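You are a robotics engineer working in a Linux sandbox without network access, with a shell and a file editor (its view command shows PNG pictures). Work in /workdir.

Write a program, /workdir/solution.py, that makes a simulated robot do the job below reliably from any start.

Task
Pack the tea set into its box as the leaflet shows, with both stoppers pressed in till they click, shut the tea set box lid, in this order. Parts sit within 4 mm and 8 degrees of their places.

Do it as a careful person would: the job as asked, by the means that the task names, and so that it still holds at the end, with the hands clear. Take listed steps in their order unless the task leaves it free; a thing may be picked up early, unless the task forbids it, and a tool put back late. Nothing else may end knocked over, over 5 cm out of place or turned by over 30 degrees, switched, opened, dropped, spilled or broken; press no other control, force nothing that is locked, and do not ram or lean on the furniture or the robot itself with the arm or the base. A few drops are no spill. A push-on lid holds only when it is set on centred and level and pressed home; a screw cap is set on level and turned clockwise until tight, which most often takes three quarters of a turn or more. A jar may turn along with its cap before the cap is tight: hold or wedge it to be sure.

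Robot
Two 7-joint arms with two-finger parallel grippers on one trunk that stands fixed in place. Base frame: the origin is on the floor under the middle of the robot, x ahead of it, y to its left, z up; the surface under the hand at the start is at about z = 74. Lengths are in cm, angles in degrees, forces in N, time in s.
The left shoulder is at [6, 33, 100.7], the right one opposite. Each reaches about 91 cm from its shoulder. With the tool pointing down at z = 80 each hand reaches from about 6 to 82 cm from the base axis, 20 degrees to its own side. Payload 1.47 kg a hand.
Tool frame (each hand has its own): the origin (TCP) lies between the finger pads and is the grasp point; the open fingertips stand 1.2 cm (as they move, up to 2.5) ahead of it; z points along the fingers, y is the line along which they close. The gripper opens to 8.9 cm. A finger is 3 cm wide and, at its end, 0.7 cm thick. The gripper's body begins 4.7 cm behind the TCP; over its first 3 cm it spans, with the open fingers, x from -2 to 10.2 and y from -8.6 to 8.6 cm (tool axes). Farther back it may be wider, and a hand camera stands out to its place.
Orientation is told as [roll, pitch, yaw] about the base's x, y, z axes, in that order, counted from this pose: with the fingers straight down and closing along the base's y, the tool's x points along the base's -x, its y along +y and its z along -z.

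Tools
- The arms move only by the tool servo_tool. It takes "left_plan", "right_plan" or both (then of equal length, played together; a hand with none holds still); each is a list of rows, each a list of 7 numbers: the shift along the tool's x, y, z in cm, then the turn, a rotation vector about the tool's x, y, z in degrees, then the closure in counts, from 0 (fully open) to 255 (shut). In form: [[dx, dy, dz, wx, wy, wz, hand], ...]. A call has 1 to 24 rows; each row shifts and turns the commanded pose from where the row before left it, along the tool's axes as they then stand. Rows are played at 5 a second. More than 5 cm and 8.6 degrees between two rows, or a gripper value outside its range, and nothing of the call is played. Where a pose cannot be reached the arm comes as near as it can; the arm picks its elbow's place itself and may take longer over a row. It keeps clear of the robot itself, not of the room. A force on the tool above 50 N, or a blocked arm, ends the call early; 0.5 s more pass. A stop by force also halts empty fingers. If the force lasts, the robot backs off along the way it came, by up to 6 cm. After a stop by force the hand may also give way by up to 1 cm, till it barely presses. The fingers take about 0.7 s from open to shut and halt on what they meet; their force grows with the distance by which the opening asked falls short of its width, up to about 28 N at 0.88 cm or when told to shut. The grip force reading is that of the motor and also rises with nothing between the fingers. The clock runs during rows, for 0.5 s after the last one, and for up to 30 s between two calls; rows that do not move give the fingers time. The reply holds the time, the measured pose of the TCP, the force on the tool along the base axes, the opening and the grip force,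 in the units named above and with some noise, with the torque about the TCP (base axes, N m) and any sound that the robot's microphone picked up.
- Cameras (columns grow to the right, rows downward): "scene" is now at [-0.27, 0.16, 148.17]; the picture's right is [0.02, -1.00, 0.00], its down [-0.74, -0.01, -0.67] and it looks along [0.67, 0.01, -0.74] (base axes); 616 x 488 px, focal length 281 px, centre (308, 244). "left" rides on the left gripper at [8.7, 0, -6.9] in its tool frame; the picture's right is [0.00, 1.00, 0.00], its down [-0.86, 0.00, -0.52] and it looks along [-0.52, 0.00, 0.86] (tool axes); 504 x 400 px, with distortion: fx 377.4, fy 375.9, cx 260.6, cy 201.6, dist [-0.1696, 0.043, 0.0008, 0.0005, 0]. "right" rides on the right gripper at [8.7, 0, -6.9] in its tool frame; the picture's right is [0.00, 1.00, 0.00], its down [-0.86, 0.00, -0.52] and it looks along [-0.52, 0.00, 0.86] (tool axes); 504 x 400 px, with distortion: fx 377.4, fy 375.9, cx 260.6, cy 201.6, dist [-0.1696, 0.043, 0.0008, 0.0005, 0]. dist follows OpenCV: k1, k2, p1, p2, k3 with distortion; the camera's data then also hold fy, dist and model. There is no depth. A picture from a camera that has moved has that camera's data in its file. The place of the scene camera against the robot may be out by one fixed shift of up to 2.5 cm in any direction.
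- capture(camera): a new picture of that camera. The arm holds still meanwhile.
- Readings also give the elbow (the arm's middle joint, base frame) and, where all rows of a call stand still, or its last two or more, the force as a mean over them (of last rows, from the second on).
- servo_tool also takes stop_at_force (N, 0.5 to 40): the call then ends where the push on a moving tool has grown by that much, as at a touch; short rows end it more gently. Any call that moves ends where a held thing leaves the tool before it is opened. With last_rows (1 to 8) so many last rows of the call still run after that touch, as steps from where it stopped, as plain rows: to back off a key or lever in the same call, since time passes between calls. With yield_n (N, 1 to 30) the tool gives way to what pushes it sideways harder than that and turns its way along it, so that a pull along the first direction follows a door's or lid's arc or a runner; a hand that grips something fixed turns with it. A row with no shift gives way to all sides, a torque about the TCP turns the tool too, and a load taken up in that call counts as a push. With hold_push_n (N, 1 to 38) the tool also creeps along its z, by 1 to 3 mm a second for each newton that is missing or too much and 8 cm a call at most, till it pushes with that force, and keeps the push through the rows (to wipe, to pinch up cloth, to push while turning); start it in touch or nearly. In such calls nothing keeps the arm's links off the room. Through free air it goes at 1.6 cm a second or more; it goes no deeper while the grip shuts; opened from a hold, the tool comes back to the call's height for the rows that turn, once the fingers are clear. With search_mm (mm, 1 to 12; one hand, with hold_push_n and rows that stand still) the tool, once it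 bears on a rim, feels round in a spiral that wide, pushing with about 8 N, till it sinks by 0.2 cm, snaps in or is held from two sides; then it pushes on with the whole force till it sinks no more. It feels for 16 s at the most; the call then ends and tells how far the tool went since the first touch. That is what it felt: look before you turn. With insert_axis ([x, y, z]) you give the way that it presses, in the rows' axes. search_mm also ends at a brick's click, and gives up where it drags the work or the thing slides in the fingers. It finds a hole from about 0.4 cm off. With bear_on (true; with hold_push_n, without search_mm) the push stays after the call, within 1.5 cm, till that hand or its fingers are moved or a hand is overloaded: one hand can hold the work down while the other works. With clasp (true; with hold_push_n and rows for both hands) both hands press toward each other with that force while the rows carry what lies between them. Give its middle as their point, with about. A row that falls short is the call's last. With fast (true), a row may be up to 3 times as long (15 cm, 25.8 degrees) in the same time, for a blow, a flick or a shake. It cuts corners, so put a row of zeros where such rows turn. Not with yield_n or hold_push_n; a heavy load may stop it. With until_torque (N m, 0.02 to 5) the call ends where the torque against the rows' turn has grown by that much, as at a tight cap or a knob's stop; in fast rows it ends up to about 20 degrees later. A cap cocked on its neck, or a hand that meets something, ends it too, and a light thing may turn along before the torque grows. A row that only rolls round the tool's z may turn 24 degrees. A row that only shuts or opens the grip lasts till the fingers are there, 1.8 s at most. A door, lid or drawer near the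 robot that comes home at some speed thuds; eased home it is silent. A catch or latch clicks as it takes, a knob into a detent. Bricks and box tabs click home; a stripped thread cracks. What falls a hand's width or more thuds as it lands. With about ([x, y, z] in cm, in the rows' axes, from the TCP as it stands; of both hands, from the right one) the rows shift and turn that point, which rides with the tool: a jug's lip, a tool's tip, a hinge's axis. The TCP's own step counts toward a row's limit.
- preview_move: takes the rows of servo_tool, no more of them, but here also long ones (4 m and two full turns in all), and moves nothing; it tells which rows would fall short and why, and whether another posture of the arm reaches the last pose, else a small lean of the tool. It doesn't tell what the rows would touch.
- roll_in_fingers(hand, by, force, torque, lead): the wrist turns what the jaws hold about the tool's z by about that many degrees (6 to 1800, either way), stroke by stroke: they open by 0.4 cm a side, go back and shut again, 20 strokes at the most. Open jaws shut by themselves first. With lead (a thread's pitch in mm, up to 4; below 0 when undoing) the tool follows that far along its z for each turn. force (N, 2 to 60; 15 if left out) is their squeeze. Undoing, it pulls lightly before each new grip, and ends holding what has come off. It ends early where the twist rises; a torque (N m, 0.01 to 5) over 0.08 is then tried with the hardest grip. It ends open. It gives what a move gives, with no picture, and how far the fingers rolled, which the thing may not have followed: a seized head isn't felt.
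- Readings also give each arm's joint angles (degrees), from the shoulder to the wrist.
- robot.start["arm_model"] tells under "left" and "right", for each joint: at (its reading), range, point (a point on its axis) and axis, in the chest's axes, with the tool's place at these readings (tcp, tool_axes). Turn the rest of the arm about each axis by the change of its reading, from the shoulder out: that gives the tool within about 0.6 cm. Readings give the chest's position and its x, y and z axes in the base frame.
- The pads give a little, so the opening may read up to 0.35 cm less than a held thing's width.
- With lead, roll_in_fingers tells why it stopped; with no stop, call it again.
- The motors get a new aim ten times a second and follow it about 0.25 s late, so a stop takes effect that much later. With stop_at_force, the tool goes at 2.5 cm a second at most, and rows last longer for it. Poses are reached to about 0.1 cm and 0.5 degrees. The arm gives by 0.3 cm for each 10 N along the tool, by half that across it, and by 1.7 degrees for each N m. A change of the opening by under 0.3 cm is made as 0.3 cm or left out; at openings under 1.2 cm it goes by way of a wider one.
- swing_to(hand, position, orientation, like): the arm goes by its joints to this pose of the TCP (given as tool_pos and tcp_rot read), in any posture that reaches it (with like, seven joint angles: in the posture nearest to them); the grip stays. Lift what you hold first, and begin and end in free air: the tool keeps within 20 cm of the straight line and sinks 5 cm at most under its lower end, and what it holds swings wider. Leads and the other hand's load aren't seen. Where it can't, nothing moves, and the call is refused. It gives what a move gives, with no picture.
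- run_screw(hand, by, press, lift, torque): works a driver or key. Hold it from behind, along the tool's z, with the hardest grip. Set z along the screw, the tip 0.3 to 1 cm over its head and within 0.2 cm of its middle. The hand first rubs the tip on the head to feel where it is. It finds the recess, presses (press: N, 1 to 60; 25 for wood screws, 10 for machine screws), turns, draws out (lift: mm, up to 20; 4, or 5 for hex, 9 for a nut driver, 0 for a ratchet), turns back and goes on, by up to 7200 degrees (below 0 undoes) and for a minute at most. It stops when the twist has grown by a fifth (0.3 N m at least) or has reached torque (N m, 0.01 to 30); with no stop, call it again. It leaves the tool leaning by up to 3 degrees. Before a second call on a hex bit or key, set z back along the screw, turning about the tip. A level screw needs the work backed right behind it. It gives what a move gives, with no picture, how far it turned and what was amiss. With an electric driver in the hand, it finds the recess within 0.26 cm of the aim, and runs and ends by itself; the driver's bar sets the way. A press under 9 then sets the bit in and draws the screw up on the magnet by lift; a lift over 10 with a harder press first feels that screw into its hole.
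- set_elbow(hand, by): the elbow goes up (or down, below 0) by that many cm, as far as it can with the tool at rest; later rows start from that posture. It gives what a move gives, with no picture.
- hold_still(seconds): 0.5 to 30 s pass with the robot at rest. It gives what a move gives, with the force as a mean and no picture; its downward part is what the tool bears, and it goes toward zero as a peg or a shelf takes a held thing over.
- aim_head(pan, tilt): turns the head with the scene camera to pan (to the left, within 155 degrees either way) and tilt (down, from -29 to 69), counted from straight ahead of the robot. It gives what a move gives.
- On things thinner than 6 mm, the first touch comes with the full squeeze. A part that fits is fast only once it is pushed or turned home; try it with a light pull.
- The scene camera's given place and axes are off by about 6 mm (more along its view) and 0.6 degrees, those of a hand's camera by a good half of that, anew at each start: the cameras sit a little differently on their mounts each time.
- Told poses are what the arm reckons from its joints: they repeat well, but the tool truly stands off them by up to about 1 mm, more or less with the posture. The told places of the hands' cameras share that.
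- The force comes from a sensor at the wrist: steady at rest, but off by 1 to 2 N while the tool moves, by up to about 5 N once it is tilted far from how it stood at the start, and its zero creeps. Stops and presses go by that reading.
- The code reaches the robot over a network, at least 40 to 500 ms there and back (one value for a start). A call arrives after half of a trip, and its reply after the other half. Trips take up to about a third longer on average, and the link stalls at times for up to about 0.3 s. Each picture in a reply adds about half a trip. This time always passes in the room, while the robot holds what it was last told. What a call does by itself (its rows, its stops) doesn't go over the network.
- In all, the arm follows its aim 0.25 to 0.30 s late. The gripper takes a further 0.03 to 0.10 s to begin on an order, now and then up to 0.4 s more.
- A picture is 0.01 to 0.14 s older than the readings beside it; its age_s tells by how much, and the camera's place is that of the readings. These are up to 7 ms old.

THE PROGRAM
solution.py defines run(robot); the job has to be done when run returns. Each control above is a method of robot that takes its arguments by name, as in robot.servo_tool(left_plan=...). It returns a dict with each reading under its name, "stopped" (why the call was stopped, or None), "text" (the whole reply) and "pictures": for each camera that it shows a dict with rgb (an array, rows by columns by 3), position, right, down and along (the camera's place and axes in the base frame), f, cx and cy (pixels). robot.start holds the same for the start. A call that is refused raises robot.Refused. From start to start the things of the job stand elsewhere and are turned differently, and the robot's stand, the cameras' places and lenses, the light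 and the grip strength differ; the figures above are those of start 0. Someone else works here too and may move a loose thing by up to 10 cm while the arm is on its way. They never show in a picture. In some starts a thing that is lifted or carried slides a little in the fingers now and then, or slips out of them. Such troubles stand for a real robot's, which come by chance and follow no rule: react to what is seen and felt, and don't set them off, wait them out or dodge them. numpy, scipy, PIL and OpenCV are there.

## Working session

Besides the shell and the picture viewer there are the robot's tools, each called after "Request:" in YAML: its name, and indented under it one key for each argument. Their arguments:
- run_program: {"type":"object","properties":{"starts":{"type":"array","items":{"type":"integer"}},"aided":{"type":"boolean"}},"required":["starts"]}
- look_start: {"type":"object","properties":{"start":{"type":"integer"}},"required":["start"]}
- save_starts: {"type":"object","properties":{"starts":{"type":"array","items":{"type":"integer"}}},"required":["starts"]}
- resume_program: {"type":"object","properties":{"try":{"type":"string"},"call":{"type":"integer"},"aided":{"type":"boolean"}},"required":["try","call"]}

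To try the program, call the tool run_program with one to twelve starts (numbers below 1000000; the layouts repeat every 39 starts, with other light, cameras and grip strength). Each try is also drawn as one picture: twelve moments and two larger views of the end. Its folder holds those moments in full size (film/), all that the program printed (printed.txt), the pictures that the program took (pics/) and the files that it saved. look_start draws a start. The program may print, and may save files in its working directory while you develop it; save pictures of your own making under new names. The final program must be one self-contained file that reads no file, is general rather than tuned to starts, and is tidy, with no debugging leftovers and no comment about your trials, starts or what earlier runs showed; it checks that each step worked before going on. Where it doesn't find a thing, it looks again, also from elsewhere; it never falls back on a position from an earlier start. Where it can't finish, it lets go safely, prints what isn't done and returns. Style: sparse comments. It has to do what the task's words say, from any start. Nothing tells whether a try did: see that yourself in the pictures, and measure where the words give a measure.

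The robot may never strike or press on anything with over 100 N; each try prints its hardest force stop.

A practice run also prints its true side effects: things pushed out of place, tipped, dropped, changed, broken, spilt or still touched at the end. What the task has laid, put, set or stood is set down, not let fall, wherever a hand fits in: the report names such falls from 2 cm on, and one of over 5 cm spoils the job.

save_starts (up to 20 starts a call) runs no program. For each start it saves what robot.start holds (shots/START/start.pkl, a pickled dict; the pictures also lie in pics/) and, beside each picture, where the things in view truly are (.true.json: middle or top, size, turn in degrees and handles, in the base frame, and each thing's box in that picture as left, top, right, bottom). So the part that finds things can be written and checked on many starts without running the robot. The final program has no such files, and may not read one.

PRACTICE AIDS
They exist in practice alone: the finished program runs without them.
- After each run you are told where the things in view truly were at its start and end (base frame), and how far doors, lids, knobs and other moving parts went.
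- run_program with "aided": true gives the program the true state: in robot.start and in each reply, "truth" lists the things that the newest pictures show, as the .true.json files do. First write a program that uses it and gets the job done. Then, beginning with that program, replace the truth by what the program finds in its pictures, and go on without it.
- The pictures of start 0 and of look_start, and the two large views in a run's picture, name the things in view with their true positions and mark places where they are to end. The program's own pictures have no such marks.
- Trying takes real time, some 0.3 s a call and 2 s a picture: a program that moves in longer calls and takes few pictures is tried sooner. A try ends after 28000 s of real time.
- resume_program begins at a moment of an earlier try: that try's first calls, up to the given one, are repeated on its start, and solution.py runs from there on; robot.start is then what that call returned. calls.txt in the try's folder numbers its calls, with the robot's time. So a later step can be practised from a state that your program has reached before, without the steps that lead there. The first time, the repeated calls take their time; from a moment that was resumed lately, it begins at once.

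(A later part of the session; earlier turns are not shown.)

```bash
cd /workdir/dev; sed -n '/    def sweep/,/^$/p;/    def legs/,/^$/p;/    def swing(/,/^$/p' ../src/b_arm.py; sed -n '/^def hand_balls/,/^$/p;/^def finger_balls/,/^$/p;/^def box_solids/,/^$/p' ../src/*.py; cat replay.py | head -30
```

```text
    def sweep(self, a, b, count=0):
        """Joint angles and tool poses on a swing from one (joints, pose) to another."""
        count = count or 2 + int(norm((b[0] - a[0]) * [70, 70, 50, 55, 30, 30, 14]) / 1.5)
        share = np.linspace(0, 1, count)[:, None]
        q = a[0] + share * (b[0] - a[0])
        tcp, R = self.forward(q)[:2]
        poses = np.tile(np.eye(4), (count, 1, 1))
        poses[:, :3, :3] = R
        poses[:, :3, 3] = tcp + (1 - share) * (a[1][:3, 3] - tcp[0]) + share * (b[1][:3, 3] - tcp[-1])
        return q, poses

    def legs(self, a, b):
        """Postures up to b that divide a swing so that the tool hardly sways, or None if one is out of reach."""
        q, poses = self.sweep(a, b, 5)
        up = np.linspace(a[1][2, :3], b[1][2, :3], 5)
        sway = np.degrees(np.cross(up / norm(up)[:, None], poses[:, 2, :3]))
        if norm(sway).max() < 4 or np.abs(b[0] - a[0]).max() < 0.2:
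            return [b]
        middle = poses[2] @ frame(turn=sway[2])
        (joints,), (reached,) = self.refine(q[2:3], middle[None])
        reached &= np.abs(joints - q[2]).max() < 0.6 * np.abs(b[0] - a[0]).max()
        first = reached and self.legs(a, (joints, middle))
        second = first and self.legs((joints, middle), b)
        return first + second if second else None

    def swing(self, posture, halvings=3):
        """Move by the joints or, after a bump, gently in rows. Gives the reason if the move was stopped."""
        joints, T = posture
        steps = list(zip(*self.chain.sweep(self.posture, posture)))
        self.trail.append(self.state)
        if self.bumped or not halvings:
            stopped = self.follow([pose for _, pose in steps[1:]] + [T], stop_at_force=12)
        else:
            try:
                stopped = self.take_in(self.robot.swing_to(
                    hand=self.side, position=T[:3, 3].tolist(), like=np.degrees(joints).tolist(),
                    orientation=Rotation.from_matrix(T[:3, :3] @ DOWN).as_euler('xyz', degrees=True).tolist()))
            except self.robot.Refused:
                return self.swing(steps[len(steps) // 2], halvings - 1) or self.swing(posture, halvings - 1)
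            self.aimed = self.pose if stopped else T
        self.bumped = False
        return stopped

def finger_balls(opening):
    """Balls (x, y, z, radius) that fill both fingers, in the tool frame."""
    y, tip = opening / 2, tip_ahead(opening)
    elbow = np.array([np.interp(opening, [0, 3.7, OPEN], [4.0, 5.6, 7.4]), tip - 7.6])
    knuckle = np.array([y + 1.2, tip - 4.7])
    balls = [(x, y + 0.35, tip - h, 0.38) for x in (-1.25, 0, 1.25) for h in (0.35, 1.3, 2.4, 3.6)]
    balls += [(x, y + 0.85, tip - h, 0.42) for x in (-0.5, 0.5) for h in (1.25, 2.2, 3.2)]
    balls += [(x, *knuckle, 1.0) for x in (-0.6, 0.6)]
    balls += [(0, *(knuckle + elbow) / 2, 1.5), (0, *elbow, 1.7)]
    return np.r_[balls, np.multiply(balls, [1, -1, 1, 1])]

def box_solids(box, angle):
    """What of the box blocks the view."""
    lid, length, wall = lid_frame(box, angle), 2 * HALF_Y, LID_WALL
    across, deep = (-HALF_X, HALF_X), (0, LID_DEPTH)
    return [cuboid(box, across, (-HALF_Y, HALF_Y), (0, FOAM - 0.7)),
            cuboid(lid, across, (0, length), (LID_DEPTH - wall, LID_DEPTH)),
            cuboid(lid, across, (0, wall), deep), cuboid(lid, across, (length - wall, length), deep),
            cuboid(lid, (-HALF_X, wall - HALF_X), (0, length), deep),
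            cuboid(lid, (HALF_X - wall, HALF_X), (0, length), deep)]

def hand_balls(opening, load):
    """The hand with what it holds, and with the leeway that each of its pieces needs."""
    balls = np.r_[finger_balls(opening), BODY_BALLS]
    balls[:, 3] += np.clip(0.12 * (-1 - balls[:, 2]), 0, 1)
    return np.r_[balls, np.c_[apply(load.pose, load.kind.hull), np.full(len(load.kind.hull), 0.05)]] if load else balls

import os
# rebuild the planner's state at a call of a run
from pics import *
import re,os
K={k.name:k for k in KINDS}
class Fake:
    def __init__(s,st): s.start=st
def state_at(run,call):
    d=glob.glob(f'/workdir/runs/{run}*')[0];s=int(d.split('start')[1]);P=pics(run);p=[q for q in P if q['n']<=call][-1]
    pk=Packer(Fake(pickle.load(open(f'/workdir/shots/{s%39}/start.pkl','rb'))));w=pk.world
    sc=next(q for q in (pics(os.environ['BASE']) if 'BASE' in os.environ else P) if q['side']=='scene');w.box=P[min(11,len(P)-1)]['box'];scene=View(sc['pic'],np.median(View(sc['pic']).tone[...,:2],(0,1)))
    b=find_box(scene)[0];scene.pose=frame(w.box[:3,3]-b[:3,3])@scene.told;w.furnish(scene);w.box=p['box'];w.angle=p['angle']
    w.parts=[Part(K[k],T,seat=None if i is None else SEATS[i],trust=1) for k,T,i in p['parts']]
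    m=np.load(d+'/map.npz');w.seen,w.bare,w.clutter=m['seen'],m['bare'],m['clutter']
    for l in open(d+'/trace.txt'):
        m=re.match(r'(\d+) \d+ ([lr]) \S+ \d+ \[(.*?)\] \[(.*?)\] F .* o (\S+) .* J \[(.*?)\]',l)
        if m and int(m[1])<=call:
            a=pk.arms[m[2]=='r'];f=lambda t:[float(x) for x in t.split()];r=dict(a.reading)
            r.update({a.side+'_tool_pos':f(m[3]),a.side+'_tcp_rot':f(m[4]),a.side+'_opening':float(m[5]),a.side+'_joint angles':f(m[6])});a.reading=r;a.opening=float(m[5]);a.aimed=a.pose
    return pk,P
```

```bash
cd /workdir/dev; cat > w6.py <<'E'
from replay import *
pk,P=state_at('073_start265',489);a=pk.arms[0];w=pk.world;w.angle=0;pl=pk.planner
pk2,_=state_at('073_start265',490);b=pk2.arms[0].posture
print(w.box[:3,3],yaw_of(w.box))
q,poses=a.chain.sweep(a.posture,b);print(len(q))
q,poses=a.chain.sweep(a.posture,b,80)
g=pl.hand_room(a,poses,a.opening,None);l=pl.link_room(a,q,2.5)
for i in range(0,30,2): print(i,apply(inverse(w.box),poses[i,:3,3]).round(2),g[i].round(2),l[i].round(1))
print([T[:3,3].round(1) for j,T in pl.route(a,a.home)])
E
./py w6.py; for f in ../runs/0[5-7]*_*/trace.txt; do grep -A1 "swing_lid>let_lid_go>line" $f | grep "swing 0" | tail -1 | grep -c thud; done | sort | uniq -c
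```

```text
[60.89 14.31 74.02] -5.836688223638246
45
0 [ -0.01 -13.2   10.2 ] 0.23 21.5
2 [  0.19 -12.21  10.87] 0.41 22.1
4 [  0.36 -11.22  11.54] 0.99 22.8
6 [  0.5  -10.23  12.2 ] 1.59 23.4
8 [ 0.62 -9.24 12.85] 2.21 24.1
10 [ 0.71 -8.25 13.5 ] 2.86 24.7
12 [ 0.77 -7.26 14.15] 3.5 25.3
14 [ 0.81 -6.27 14.79] 4.13 25.9
16 [ 0.83 -5.28 15.43] 4.77 26.6
18 [ 0.81 -4.3  16.06] 5.39 27.2
20 [ 0.78 -3.32 16.68] 6.01 27.8
22 [ 0.71 -2.34 17.3 ] 6.63 28.4
24 [ 0.62 -1.37 17.92] 7.24 29.0
26 [ 0.51 -0.41 18.52] 7.85 29.6
28 [ 0.37  0.55 19.12] 8.45 30.2
[array([ 53. ,  36. , 105.6]), array([ 28.,  48., 112.])]
    124 0
      1 1
```

```bash
cd /workdir/dev; cat > c57.py <<'E'
from ed import *
sub(F,'''    def taken_up(self, move, back=0):''','''    def standoff(self, arm, state, opening):
        """The state backed off from the lid, farther where that leaves more room for a swing."""
        states = np.array([backed_off(state, distance) for distance in (HOVER, HOVER + 3)])
        return states[np.minimum(self.room(arm, states, opening), 1.5).argmax()]

    def taken_up(self, move, back=0):''')
sub(G,"self.travel(arm, backed_off(move.state(world.box, world.angle), HOVER), handle.gape)","self.travel(arm, self.planner.standoff(arm, move.state(world.box, world.angle), handle.gape), handle.gape)")
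sub(G,"        arm.line(backed_off(arm.state, HOVER), 1.0)","        arm.line(self.planner.standoff(arm, arm.state, arm.opening), 1.0)")
E
python3 c57.py; sh tr.sh 073_start266 176 241 170 | grep -v "settle box\|genexpr\| swing 0\|swing_along" | head -50; ./py u9.py 073_start266:pitcher | tail -8
```

```text
176 278 l raise_lid>swing_lid>lead_lid 3 [56.12 9.03 101.21] [-0.1 28. 179.4] F [-0.3 0.5 -0.2] o 3.18 23.3 
177 279 l raise_lid>swing_lid>lead_lid 3 [59.12 9.05 102.17] [0. 28. 179.4] F [-0.6 0.9 -0.1] o 3.18 23.2 
178 280 l raise_lid>swing_lid>lead_lid 3 [62.22 9.02 102.72] [0. 28.1 179.4] F [-0.3 0.3 0.6] o 3.18 23.4 
179 282 l raise_lid>swing_lid>lead_lid 3 [65.34 9.03 102.81] [0. 28.1 179.4] F [0.3 -0.4 0.2] o 3.18 24.1 
180 283 l raise_lid>swing_lid>lead_lid 3 [68.47 9.01 102.53] [0. 28.1 179.4] F [0.5 1.4 0.4] o 3.18 23.6 
181 284 l raise_lid>swing_lid>lead_lid 3 [71.48 9.02 101.83] [0. 28. 179.4] F [0.5 0.8 0.] o 3.18 23.8 
182 285 l swing_lid>let_lid_go>grip 1 [71.48 9.01 101.82] [0. 28.1 179.4] F [0.1 0.3 -0.2] o 4.85 0.0 
183 287 l swing_lid>let_lid_go>line 5 [69.55 9.03 105.32] [0. 28.1 179.4] F [-0.1 0. 0.] o 4.85 0.0 
184 PIC 39 left sight_lid>look>look
 ## follow_lid 108.0 107.75 [54.9 9.14] -90.5
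187 291 r travel>go>grip 1 [28.07 -47.98 112.06] [0.1 10. 170.2] F [0. -0.2 0.4] o 6.4 0.1 
191 PIC 40 right reach_for>look>look
 judge [('pitcher', 0.8, 1.0, [-0.04, 0.07]), ('pot', 0.4, 1.0, [-0.27, 0.67])]
 ## reach_for ('pitcher', ([70.6 , -14.95, 74.]), 75, 'right', ([70.33, -15.22, 80.7 , -134.99, -12.]), ([61.03, 3.31, 81.5 , 59.46, -12.]), (0.0), ('true', [-0.05, -0.01
192 300 r take>align>line 2 [70.38 -15.22 83.67] [0. -12.2 45.2] F [0.1 -0.3 0.4] o 6.4 0.0 
193 302 r pack>take>line 7 [70.32 -15.23 80.71] [0. -12.2 45.2] F [0.2 -0.2 0.1] o 6.4 0.1 
194 303 r pack>take>grip 1 [70.31 -15.22 80.72] [0.1 -12.2 45.2] F [0.2 0. 0.2] o 5.25 22.9 
195 305 r pack>take>line 5 [70.31 -15.24 84.7] [0. -12.2 45.2] F [0.1 0. -0.7] o 5.25 23.2 
!! Setback: the right hand did not arrive: stopped (right hand): the held thing left the tool; the commanded pose is now the measured one
197 309 r recover>seek>line 6 [40.2 -24.45 90.68] [-0.1 -12.5 47.2] F [0.3 -0.1 0.1] o 4.22 0.0 
199 313 r travel>go>grip 1 [42.37 -20.78 97.06] [0. 30.8 60.2] F [-0.3 0.2 0.6] o 8.88 0.1 
200 PIC 41 right close_up>look>look
202 PIC 42 right close_up>look>look
205 PIC 43 right close_up>look>look
207 PIC 44 right close_up>look>look
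 ## fit_fallen any_way_up pitcher True match 0.41 lean 96 dir -109 [41.38 -30.75 76.88] from [41.37 -30.95 74.] views 3
 ## note missing pot lid | extra 
 ## seek ('pitcher', ([40.44, -24.16, 78.89]), [('celadon pitcher', [41.4, -30.7, 76.7], 95)])
208 326 r travel>go>grip 1 [42.97 -32.46 87.08] [0.1 0. 134.6] F [-0.1 0. 0.2] o 6.29 0.0 
211 PIC 45 right reach_for>look>look
 judge [('cup', 0.78, 1.0, [0.06, 0.01])]
 ## reach_for ('cup', ([35.76, -34.17, 74.]), 0, 'right', ([35.76, -34.17, 78.21, 30. , 0.]), ([48. , -39. , 78.21, 14.46, 0.]), (0.0), ('true', [-0.06, -0.03, 0.03], 'ya
212 330 r take>align>line 2 [35.76 -34.11 81.25] [0. 0.1 -149.8] F [0.2 0. 0.3] o 6.29 0.1 
221 344 r release>let_go>grip 1 [48.04 -38.98 78.28] [-0.1 0.2 -165.6] F [0.1 -0.1 0.2] o 6.25 0.0 
222 345 r release>let_go>line 5 [48.02 -38.99 82.29] [-0.1 0.2 -165.6] F [0.1 -0.3 0.2] o 6.25 0.0 
223 PIC 46 right set_down>look>look
 ## note missing pot lid | extra 
225 352 r travel>go>grip 1 [39.65 -22. 98.63] [0.2 30.9 -128.6] F [0.5 -0.3 0.1] o 8.88 0.1 
226 PIC 47 right survey>look>look
 ## note missing pot lid | extra 
228 PIC 48 right survey>look>look
 ## note missing pot lid | extra 
230 PIC 49 right survey>look>look
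 ## note missing pot lid | extra 
232 PIC 50 right survey>look>look
 ## note missing pot lid | extra 
238 372 l travel>go>grip 1 [68.76 42.54 89.03] [0. 75. 99.4] F [-0.4 0.4 0.] o 8.84 0.1 
239 PIC 51 left survey>look>look
 ## note missing pot lid | extra 
241 PIC 52 left survey>look>look
073_start266 pitcher [(2, [73.8, -10.8, 76.6]), (108, [70.6, -15.0, 76.6]), (200, [41.4, -30.7, 76.7])]
```

```bash
cd /workdir/dev; sh tr.sh 073_start261 438 490 170 | grep -v "settle box\|genexpr\| swing 0\|swing_along" | head -50; python3 - <<'E'
import re
E
cat > w7.py <<'E'
from pics import *
import sys
for i,p in enumerate(pics(sys.argv[1])):
    if int(sys.argv[2])<=p['n']<=int(sys.argv[3]): print(i,p['n'],p['side'][0],p['who'][-3:-2],[(k,T[:3,3].round(1).tolist(),round(lean_of(T))) for k,T,s in p['parts'] if k==sys.argv[4]],[(t['centre'],t.get('tilt')) for t in p['truth'] if sys.argv[4].split()[-1] in t['name']])
E
./py w7.py 073_start261 438 600 'black stopper' | head -24; ./py w7.py 073_start266 160 241 pitcher
```

```text
439 745 l travel>go>grip 1 [28. 48.02 112.03] [0.1 10. -170.] F [0. -1.4 0.4] o 5.29 0.1 
442 PIC 80 left reach_for>look>look
 judge [('black stopper', 0.4, 1.0, [0.33, -0.01])]
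 ## reach_for ('black stopper', ([71.07, 26.69, 74.]), 0, 'left', ([71.49, 26.8 , 77.71, 15. , -12.]), ([49.11, 22.16, 82.8 , 63.79, -12.]), (0.0), None)
443 753 l take>align>line 3 [71.48 26.83 80.66] [0. -12.1 -164.9] F [0. -1. 0.5] o 5.29 0.0 
444 755 l pack>take>line 7 [71.45 26.81 77.71] [0. -12.1 -164.9] F [0.1 -1.1 0.2] o 5.29 0.0 
445 756 l pack>take>grip 1 [71.45 26.81 77.74] [0. -12.1 -164.9] F [0.2 -1. 1.] o 3.91 21.5 
446 758 l pack>take>line 5 [71.46 26.82 81.68] [0. -12.1 -164.9] F [-0.1 -1.2 0.1] o 2.99 0.1 STOP row 5 (left hand): the held thing left the tool; the commanded pose is 
!! Setback: lifting the black stopper was stopped: STOP row 5 (left hand): the held thing left the tool; the commanded pose is now the measured one
447 760 l recover>seek>line 6 [71.46 26.8 86.72] [0. -12. -164.9] F [-0.1 -1.2 -0.2] o 2.99 0.1 
450 765 l travel>go>grip 1 [72.75 27.18 97.28] [-0.2 15. -164.7] F [-0.2 -1.3 -0.1] o 8.88 0.0 
451 PIC 81 left close_up>look>look
455 PIC 82 left close_up>look>look
461 PIC 83 left close_up>look>look
463 PIC 84 left close_up>look>look
 ## fit_fallen any_way_up black stopper True match 0.34 lean 90 dir 92 [69.12 33.54 76.05] from [71.34 32.9 74.] views 3
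 ## note missing | extra 
 ## seek ('black stopper', ([71.08, 26.72, 77.94]), [])
464 785 l travel>go>grip 1 [72.04 34.95 87.13] [0. -0.2 -109.3] F [-0.1 -1.3 0.] o 5.29 0.1 
466 788 l take>align>line 2 [69.06 35.55 80.63] [-0.1 -36. -88.5] F [0.1 -1.2 0.5] o 5.29 0.0 
470 795 l take>give_way>line 6 [69.05 35.41 81.53] [-0.1 -36. -88.5] F [0.1 -0.9 0.] o 5.29 0.1 
!! Setback: the fingers missed the black stopper
472 798 l travel>go>grip 1 [64.17 39.14 90.21] [0. 0. -102.8] F [-0.2 -1.5 0.] o 8.88 0.1 
 ## note missing black stopper | extra 
 ## note missing black stopper | extra 
 ## note missing black stopper | extra 
 ## note missing black stopper | extra 
 ## note missing black stopper | extra 
490 826 r travel>go>grip 1 [34.66 -16. 98.64] [0.1 30.9 -127.5] F [-0.8 0.4 0.4] o 8.83 0.2 
80 442 l ['reach_for'] [('black stopper', [70.7, 26.7, 74.0], 0)] []
81 451 l ['close_up'] [] []
82 455 l ['close_up'] [] []
83 461 l ['close_up'] [] []
84 463 l ['close_up'] [] []
85 473 l ['survey'] [] []
86 479 l ['survey'] [] []
87 482 l ['survey'] [] []
88 484 l ['survey'] [] []
89 486 l ['survey'] [] []
90 491 r ['survey'] [] [([50.8, -5.7, 80.1], 0)]
91 496 l ['survey'] [] [([69.0, 32.9, 75.1], 180)]
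92 498 l ['survey'] [] [([69.0, 32.9, 75.1], 180)]
93 500 l ['survey'] [] []
94 507 r ['survey'] [] []
95 510 r ['survey'] [] [([69.0, 32.9, 75.1], 180)]
96 513 r ['sight_lid'] [] []
97 531 l ['survey'] [] []
98 533 l ['survey'] [] []
99 535 l ['survey'] [] []
100 537 l ['survey'] [] []
101 553 r ['sight_lid'] [] []
102 559 l ['sight_lid'] [] []
103 588 l ['sight_lid'] [] []
35 160 r ['reach_for'] [('pitcher', [73.8, -10.8, 74.0], 0)] [([70.6, -15.0, 76.6], 0)]
36 165 r ['close_up'] [('pitcher', [73.8, -10.8, 74.0], 0)] [([70.6, -15.0, 76.6], 0)]
37 169 r ['survey'] [('pitcher', [70.6, -15.0, 74.0], 0)] [([70.6, -15.0, 76.6], 0)]
38 171 r ['survey'] [('pitcher', [70.6, -15.0, 74.0], 0)] [([70.6, -15.0, 76.6], 0)]
39 184 l ['sight_lid'] [('pitcher', [70.6, -15.0, 74.0], 0)] [([70.6, -15.0, 76.6], 0)]
40 191 r ['reach_for'] [('pitcher', [70.6, -15.0, 74.0], 0)] [([70.6, -15.0, 76.6], 0)]
41 200 r ['close_up'] [] [([41.4, -30.7, 76.7], 95)]
42 202 r ['close_up'] [] [([41.4, -30.7, 76.7], 95)]
43 205 r ['close_up'] [] [([41.4, -30.7, 76.7], 95)]
44 207 r ['close_up'] [] [([41.4, -30.7, 76.7], 95)]
45 211 r ['reach_for'] [('pitcher', [42.2, -28.3, 77.2], 96)] [([41.4, -30.7, 76.7], 95)]
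46 223 r ['set_down'] [('pitcher', [42.2, -28.3, 77.2], 96)] [([41.4, -30.7, 76.7], 95)]
47 226 r ['survey'] [('pitcher', [42.2, -28.3, 77.2], 96)] [([41.4, -30.7, 76.7], 95)]
48 228 r ['survey'] [('pitcher', [42.2, -28.3, 77.2], 96)] [([41.4, -30.7, 76.7], 95)]
49 230 r ['survey'] [('pitcher', [42.2, -28.3, 77.2], 96)] [([41.4, -30.7, 76.7], 95)]
50 232 r ['survey'] [('pitcher', [42.2, -28.3, 77.2], 96)] [([41.4, -30.7, 76.7], 95)]
51 239 l ['survey'] [('pitcher', [42.2, -28.3, 77.2], 96)] [([41.4, -30.7, 76.7], 95)]
52 241 l ['survey'] [('pitcher', [42.2, -28.3, 77.2], 96)] [([41.4, -30.7, 76.7], 95)]
```

```bash
cd /workdir/dev; ./py v1.py 073_start266 0.9 41 42 43 44 46 47; cp v.png v0.png; ./py v1.py 073_start261 0.9 80 81 82 83 84 92; python3 -c "
import cv2,numpy as np
cv2.imwrite('v.png',np.vstack([cv2.imread('v0.png'),cv2.imread('v.png')]))"; sed -n '/^class Part/,/^def within/p' ../src/a_models.py | head -90
```

```text
class Part:
    kind: Kind
    pose: np.ndarray
    votes: dict = field(default_factory=dict)
    trust: float = 0            # how sure it is that it stands there
    weight: float = 0           # how well its place was seen
    turn_weight: float = 0      # how well its turn was seen
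    seat: Seat = None

    @property
    def sure(self):
        return self.trust > 0.5 or self.seat is not None

    @property
    def turn_seen(self):
        return self.turn_weight > 2.7 or not len(self.kind.marks)

    @property
    def at(self):
        return self.pose[:3, 3]

    @property
    def toppled(self):
        return lean_of(self.pose) > 12

    @property
    def width(self):
        return 2 * self.kind.radius if self.toppled else self.kind.width

    @property
    def gape(self):
        return min(self.width + LEEWAY, OPEN)

    def crowded_from(self, place):
        return norm(place - self.at) < self.kind.extent + 9

    def turn_to(self, yaw, weight):
        """Take in a sighting of its turn: one that agrees is averaged in, a clearer one replaces it."""
        turn = wrap(yaw - yaw_of(self.pose), self.kind.period)
        if abs(turn) < 8 and weight > 0:
            turn *= weight**2 / (weight**2 + self.turn_weight**2)
        elif weight <= self.turn_weight:
            return
        self.pose, self.turn_weight = self.pose @ frame(turn=turn), max(weight, self.turn_weight)

    def columns(self):
        """The room that it takes up, as upright cylinders (middle of the top, radius)."""
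        if not self.toppled:
            return [(apply(self.pose, (x, 0, top)), r) for x, r, _, top in self.kind.columns]
        points = apply(self.pose, self.kind.body)
        top = np.r_[points[:, :2].mean(0), points[:, 2].max()]
        return [(top, norm((points - top)[:, :2]).max())]
```

View /workdir/dev/v.png

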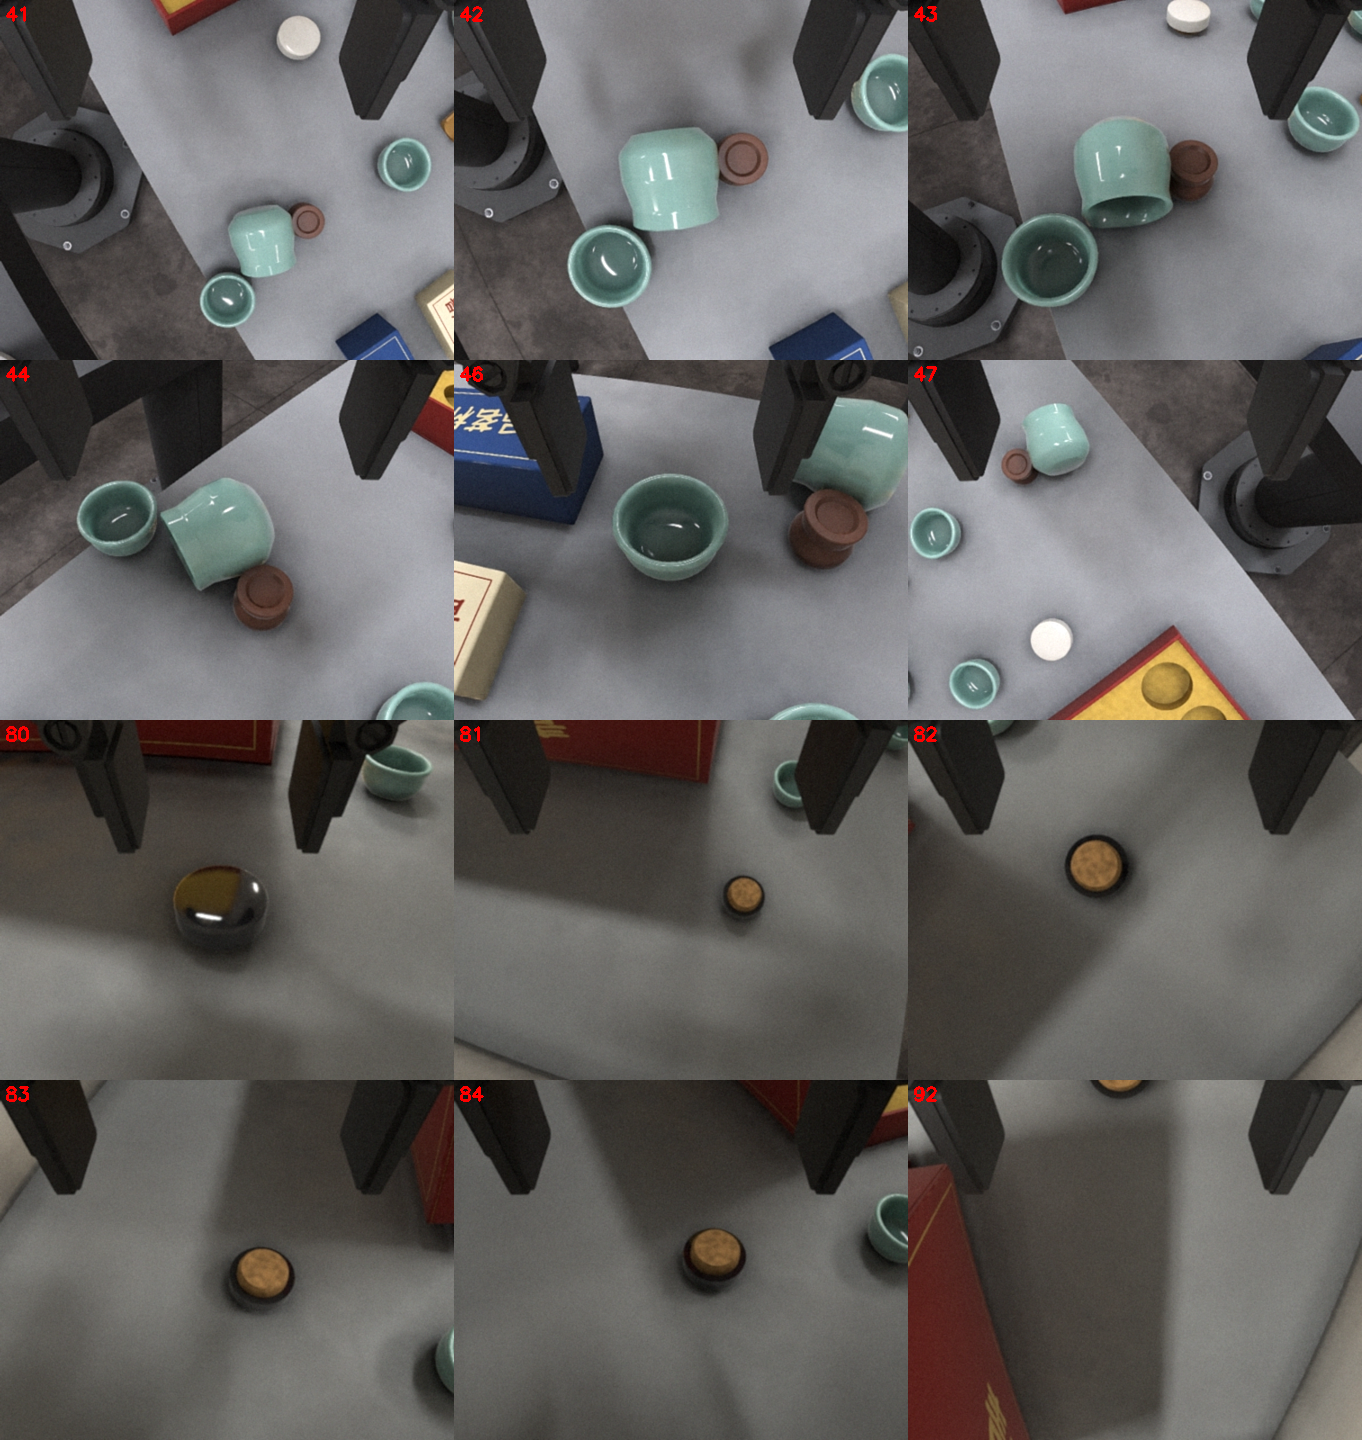

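```bash
cd /workdir/dev; grep -n "fit_fallen" ../runs/073_start261/trace.txt | cut -c1-200; sed -n '/    def strays/,/    def ready_for/p' ../src/e_world.py | head -75; sed -n '/^class Kind/,/^def stopper/p' ../src/a_models.py | head -130 | cut -c1-150 | grep -v "^$" | head -120
```

```text
612:  ## fit_fallen any_way_up black stopper True match 0.34 lean 90 dir 92 [69.12 33.54 76.05] from [71.34 32.9  74.  ] views 3
773:  ## fit_fallen any_way_up black stopper True match 0.66 lean 180 dir 22 [68.94 32.92 75.1 ] from [71.47 29.13 74.  ] views 3
    def strays(self, views, kind):
        """Places where the pictures show the colour of this kind, but no known part."""
        points, inner = [], np.array([HALF_X - 1, HALF_Y - 1, FOAM])
        for view, floor in itertools.product(views, (TABLE, TABLE + FOAM)):
            for point in (pose[:3, 3] for other, pose in blobs(view, floor) if other.colour == kind.colour):
                inside = apply(self.box, np.clip(apply(inverse(self.box), point), -inner, inner))
                if view.depth(point) < 50 and (self.on_table(point) if floor == TABLE else norm(inside - point) < 3.5):
                    points.append(point if floor == TABLE else inside)
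        alike = [part for part in self.parts if part.sure and (part.kind.colour == kind.colour or not part.seat)]
        return [point for point in points if not within(point, alike)]

    def fit_fallen(self, views, kind, point):
        """The pose near the point at which a fallen part best fits the views, and how well it does."""
        across, starts = np.arange(-3, 3.1, 0.5), []
        if self.on_table(point):
            for turns in (leanings(kind, [lean]) for lean in (0, 180, *SIDE_RESTS.get(kind, []))):
                height = -apply(turns[0], kind.body - UP * kind.height / 2)[:, 2].min()
                starts += placings(views, kind, turns, point + grid(across, across, [height]))
            fits = any_way_up(views, kind, starts, (1, 1, 0, 0, 0, 15), (0.8, 0.5, 0.3, 0.15))
            return max(fits, key=lambda found: found[1])
        cells = point + grid(across, across, np.arange(-0.5, 5.1, 0.5))
        for part in self.parts:
            x, y, z = apply(inverse(part.pose), cells).T
            cells = cells[np.hypot(x, y) >= np.interp(z, part.kind.z, part.kind.r, 0, 0)]
        seats = [self.seat_pose(seat) for seat in self.empty_seats() if seat.kind is kind]
        starts = placings(views, kind, leanings(kind, (0, 30, 60, 90, 135, 180)), cells)
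        starts += [pose for pose in seats if norm(pose[:3, 3] - point) < 6]
        views = [view.but(solids=view.solids + [self.foam()]) for view in views]

        def merit(fitted):
            pose, match = fitted
            seated = lean_of(pose) < 8 and any(norm((pose - seat)[:3, 3]) < 0.5 for seat in seats)
            return match + 0.15 * seated - self.sunk(apply(pose, kind.body))

        return max(any_way_up(views, kind, starts, (1, 1, 1, 15, 15, 15), (0.6, 0.4, 0.25, 0.15)), key=merit)

    def sunk(self, points):
        """Whether any of the points lies well inside the foam."""
        local = apply(inverse(self.box), points)
        floor = FOAM * (np.abs(local[:, :2]) < [HALF_X, HALF_Y]).all(1)
        for seat in SEATS:
            floor[norm(local[:, :2] - seat.at[:2]) < seat.radius + 0.3 * bool(seat.radius)] = seat.at[2]
        return bool((local[:, 2] < floor - 0.7).any())

    def forget(self, part, radius):
        """The part is not where it was: the table around has to be looked at again."""
        if part in self.parts:
            self.parts.remove(part)
        self.seen[norm((self.cells - part.at)[:, :2]) < radius] = -1

    def free_spots(self, part):
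        """Places on the table with room for the part, the roomiest and nearest first."""
        free = self.bare & self.on_table(self.cells, 1) & (self.seen >= 1)
        free &= (self.cells[:, 0] > self.front + 1) & (self.cells[:, 1] < self.left - 1)
        for other in self.parts:
            for top, r in other.columns() if other is not part else ():
                free &= norm((self.cells - top)[:, :2]) > r
        local = apply(inverse(self.box), self.cells)
        free &= (np.abs(local[:, 0]) > HALF_X + 3) | (local[:, 1] < -HALF_Y - 3) | (local[:, 1] > 30)
        room = ndimage.distance_transform_edt(free.reshape(self.SHAPE)).ravel() - part.kind.extent
        cost = 0.25 * np.maximum(self.cells[:, 0] - 55, 0) + 0.03 * norm(self.cells - part.at) - np.minimum(room, 4)
        spots = []
        for i in np.flatnonzero(room > 1.5)[np.argsort(cost[room > 1.5])]:
            if len(spots) < 14 and all(norm(self.cells[i] - spot) > 9 for spot in spots):
                spots.append(self.cells[i])
        return spots
class Kind:
    name: str
    colour: str
    profile: list               # (radius, height) from the foot up
    width: float                # between the pads
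    tips: float                 # height of the fingertips over the foot
    contact: float              # height at which the pads bear
    heart: tuple                # (radius, height, colour) of a telling patch on top
    rings: list = ()            # (radius, height) of edges inside the silhouette
    marks: np.ndarray = None    # edges that show how it is turned
    period: int = 0             # turn after which it looks the same, 0 if round
    askew: dict = None          # the cost of each allowed heading of the grip against its x axis
    lobes: list = ()            # (x, radius, foot, top) of what stands out from the body
    cloud: np.ndarray = None
    tubes: list = ()
    def __post_init__(self):
        self.r, self.z = np.array(self.profile, float).T
        self.radius, self.height = self.r.max(), self.z.max()
        self.askew = self.askew or dict.fromkeys(range(0, 360, 15), 0)
        self.round, self.belly = self.cloud is None, self.z[self.r == self.radius].max()
        self.body = np.vstack([circle(r, z, 56) for r, z in self.profile]) if self.round else self.cloud
        # The upright walls of the black glaze mirror the table, so only what lies above them shows.
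        self.cloud = self.body[self.body[:, 2] >= self.belly * (self.colour == 'black')]
        self.patch = ('hollow', self.height) if self.heart[2] == 'hollow' else (self.colour, self.cloud[:, 2].mean())
        self.inner = np.concatenate([NO_EDGES] + [outline(circle(r, z)) for r, z in self.rings])
        self.marks = NO_EDGES if self.marks is None else self.marks
        self.columns = np.array([(0, self.radius, 0, self.height), *self.lobes])
        self.hull = np.vstack([circle(r, z, 8, (x, 0)) for x, r, *ends in self.columns for z in ends] + [(0, 0, 0)])
        self.extent = np.abs(self.hull[:, 0]).max()
def pot_tubes():
    """Middle line and radius of the handle and of the spout."""
    a = np.linspace(60, 275, 24)
    handle = np.c_[-4.1 + 1.23 * cos(a), 0 * a, 2.88 + 1.32 * sin(a), 0 * a + 0.42]
    return [handle, np.linspace((3.45, 0, 3.75, 0.78), (3.95, 0, 4.45, 0.36), 5)]
def pitcher_marks():
    """The outer and the inner edge of the rim, with the lip."""
    a = np.arange(-180, 180, 4)
    ring, (outer, inner) = np.c_[-cos(a), -sin(a)], np.exp(-(a[:, None] / [[[17.7]], [[15.5]]])**2)
    return np.r_[outline(np.c_[ring * (2.62 + 0.49 * outer), 0 * a + 5.12]),
                 outline(np.c_[ring * (2.25 + 0.72 * inner), 5.06 + 0.39 * inner][::-1])]
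def pet_marks():
    corners = [(1.42, 0, 2.7), (0.8, 0.46, 2.75), (0.54, 0.54, 2.75), (0.46, 0.8, 2.75)]
    return outline(np.vstack([apply(frame(turn=a), corners) for a in range(0, 360, 90)]), 0.3)
def scoop_edges():
    """The edges of the scoop's two ends, and the inner ones of its rims."""
    a, ends = np.linspace(8, 172, 13), (-5.5, 5.5)
    return np.concatenate(
        [outline(np.c_[0 * a + x, r * cos(a), 1.5 - r * sin(a)], closed=False) for x in ends for r in (1.22, 1.49)] +
        [outline([(x, 1.22 * side, 1.5), (x, 1.5 * side, 1.5)], 0.15, False) for x in ends for side in (1, -1)] +
        [outline([(x, 1.22 * side, 1.5) for x in ends], 0.8, False) for side in (1, -1)])
def caddy(colour):
    return Kind(f'{colour} caddy', colour, [(2.0, 0), (2.67, 0.67), (2.77, 1.0), (2.77, 3.3), (2.73, 3.56),
                                            (2.0, 4.5), (2.0, 5.0)], 5.45, 2.7, 3.1,
                (1.3, 5.0, 'hollow' if colour == 'black' else 'shade'), [(1.66, 5.0)])
def stopper(colour):
```

```bash
cd /workdir; sh dev/build.sh; python3 dev/lint.py | tail -5; wc -l src/*.py; ls runs | tail -15
```

```text
once: ['__post_init__']
attr never read: []
undefined: set()
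2662 lines; >120: 0 max 120 comments 65
   383 src/a_models.py
   276 src/b_arm.py
   476 src/c_vision.py
    87 src/d_scene.py
   249 src/e_world.py
   416 src/f_plan.py
   775 src/g_job.py
  2662 total
070_start248
071_start248
072_start248
073_start248
073_start261
073_start265
073_start266
073_start267
073_start268
073_start269
073_start270
073_start271
073_start272
073_start280
073_start281
```

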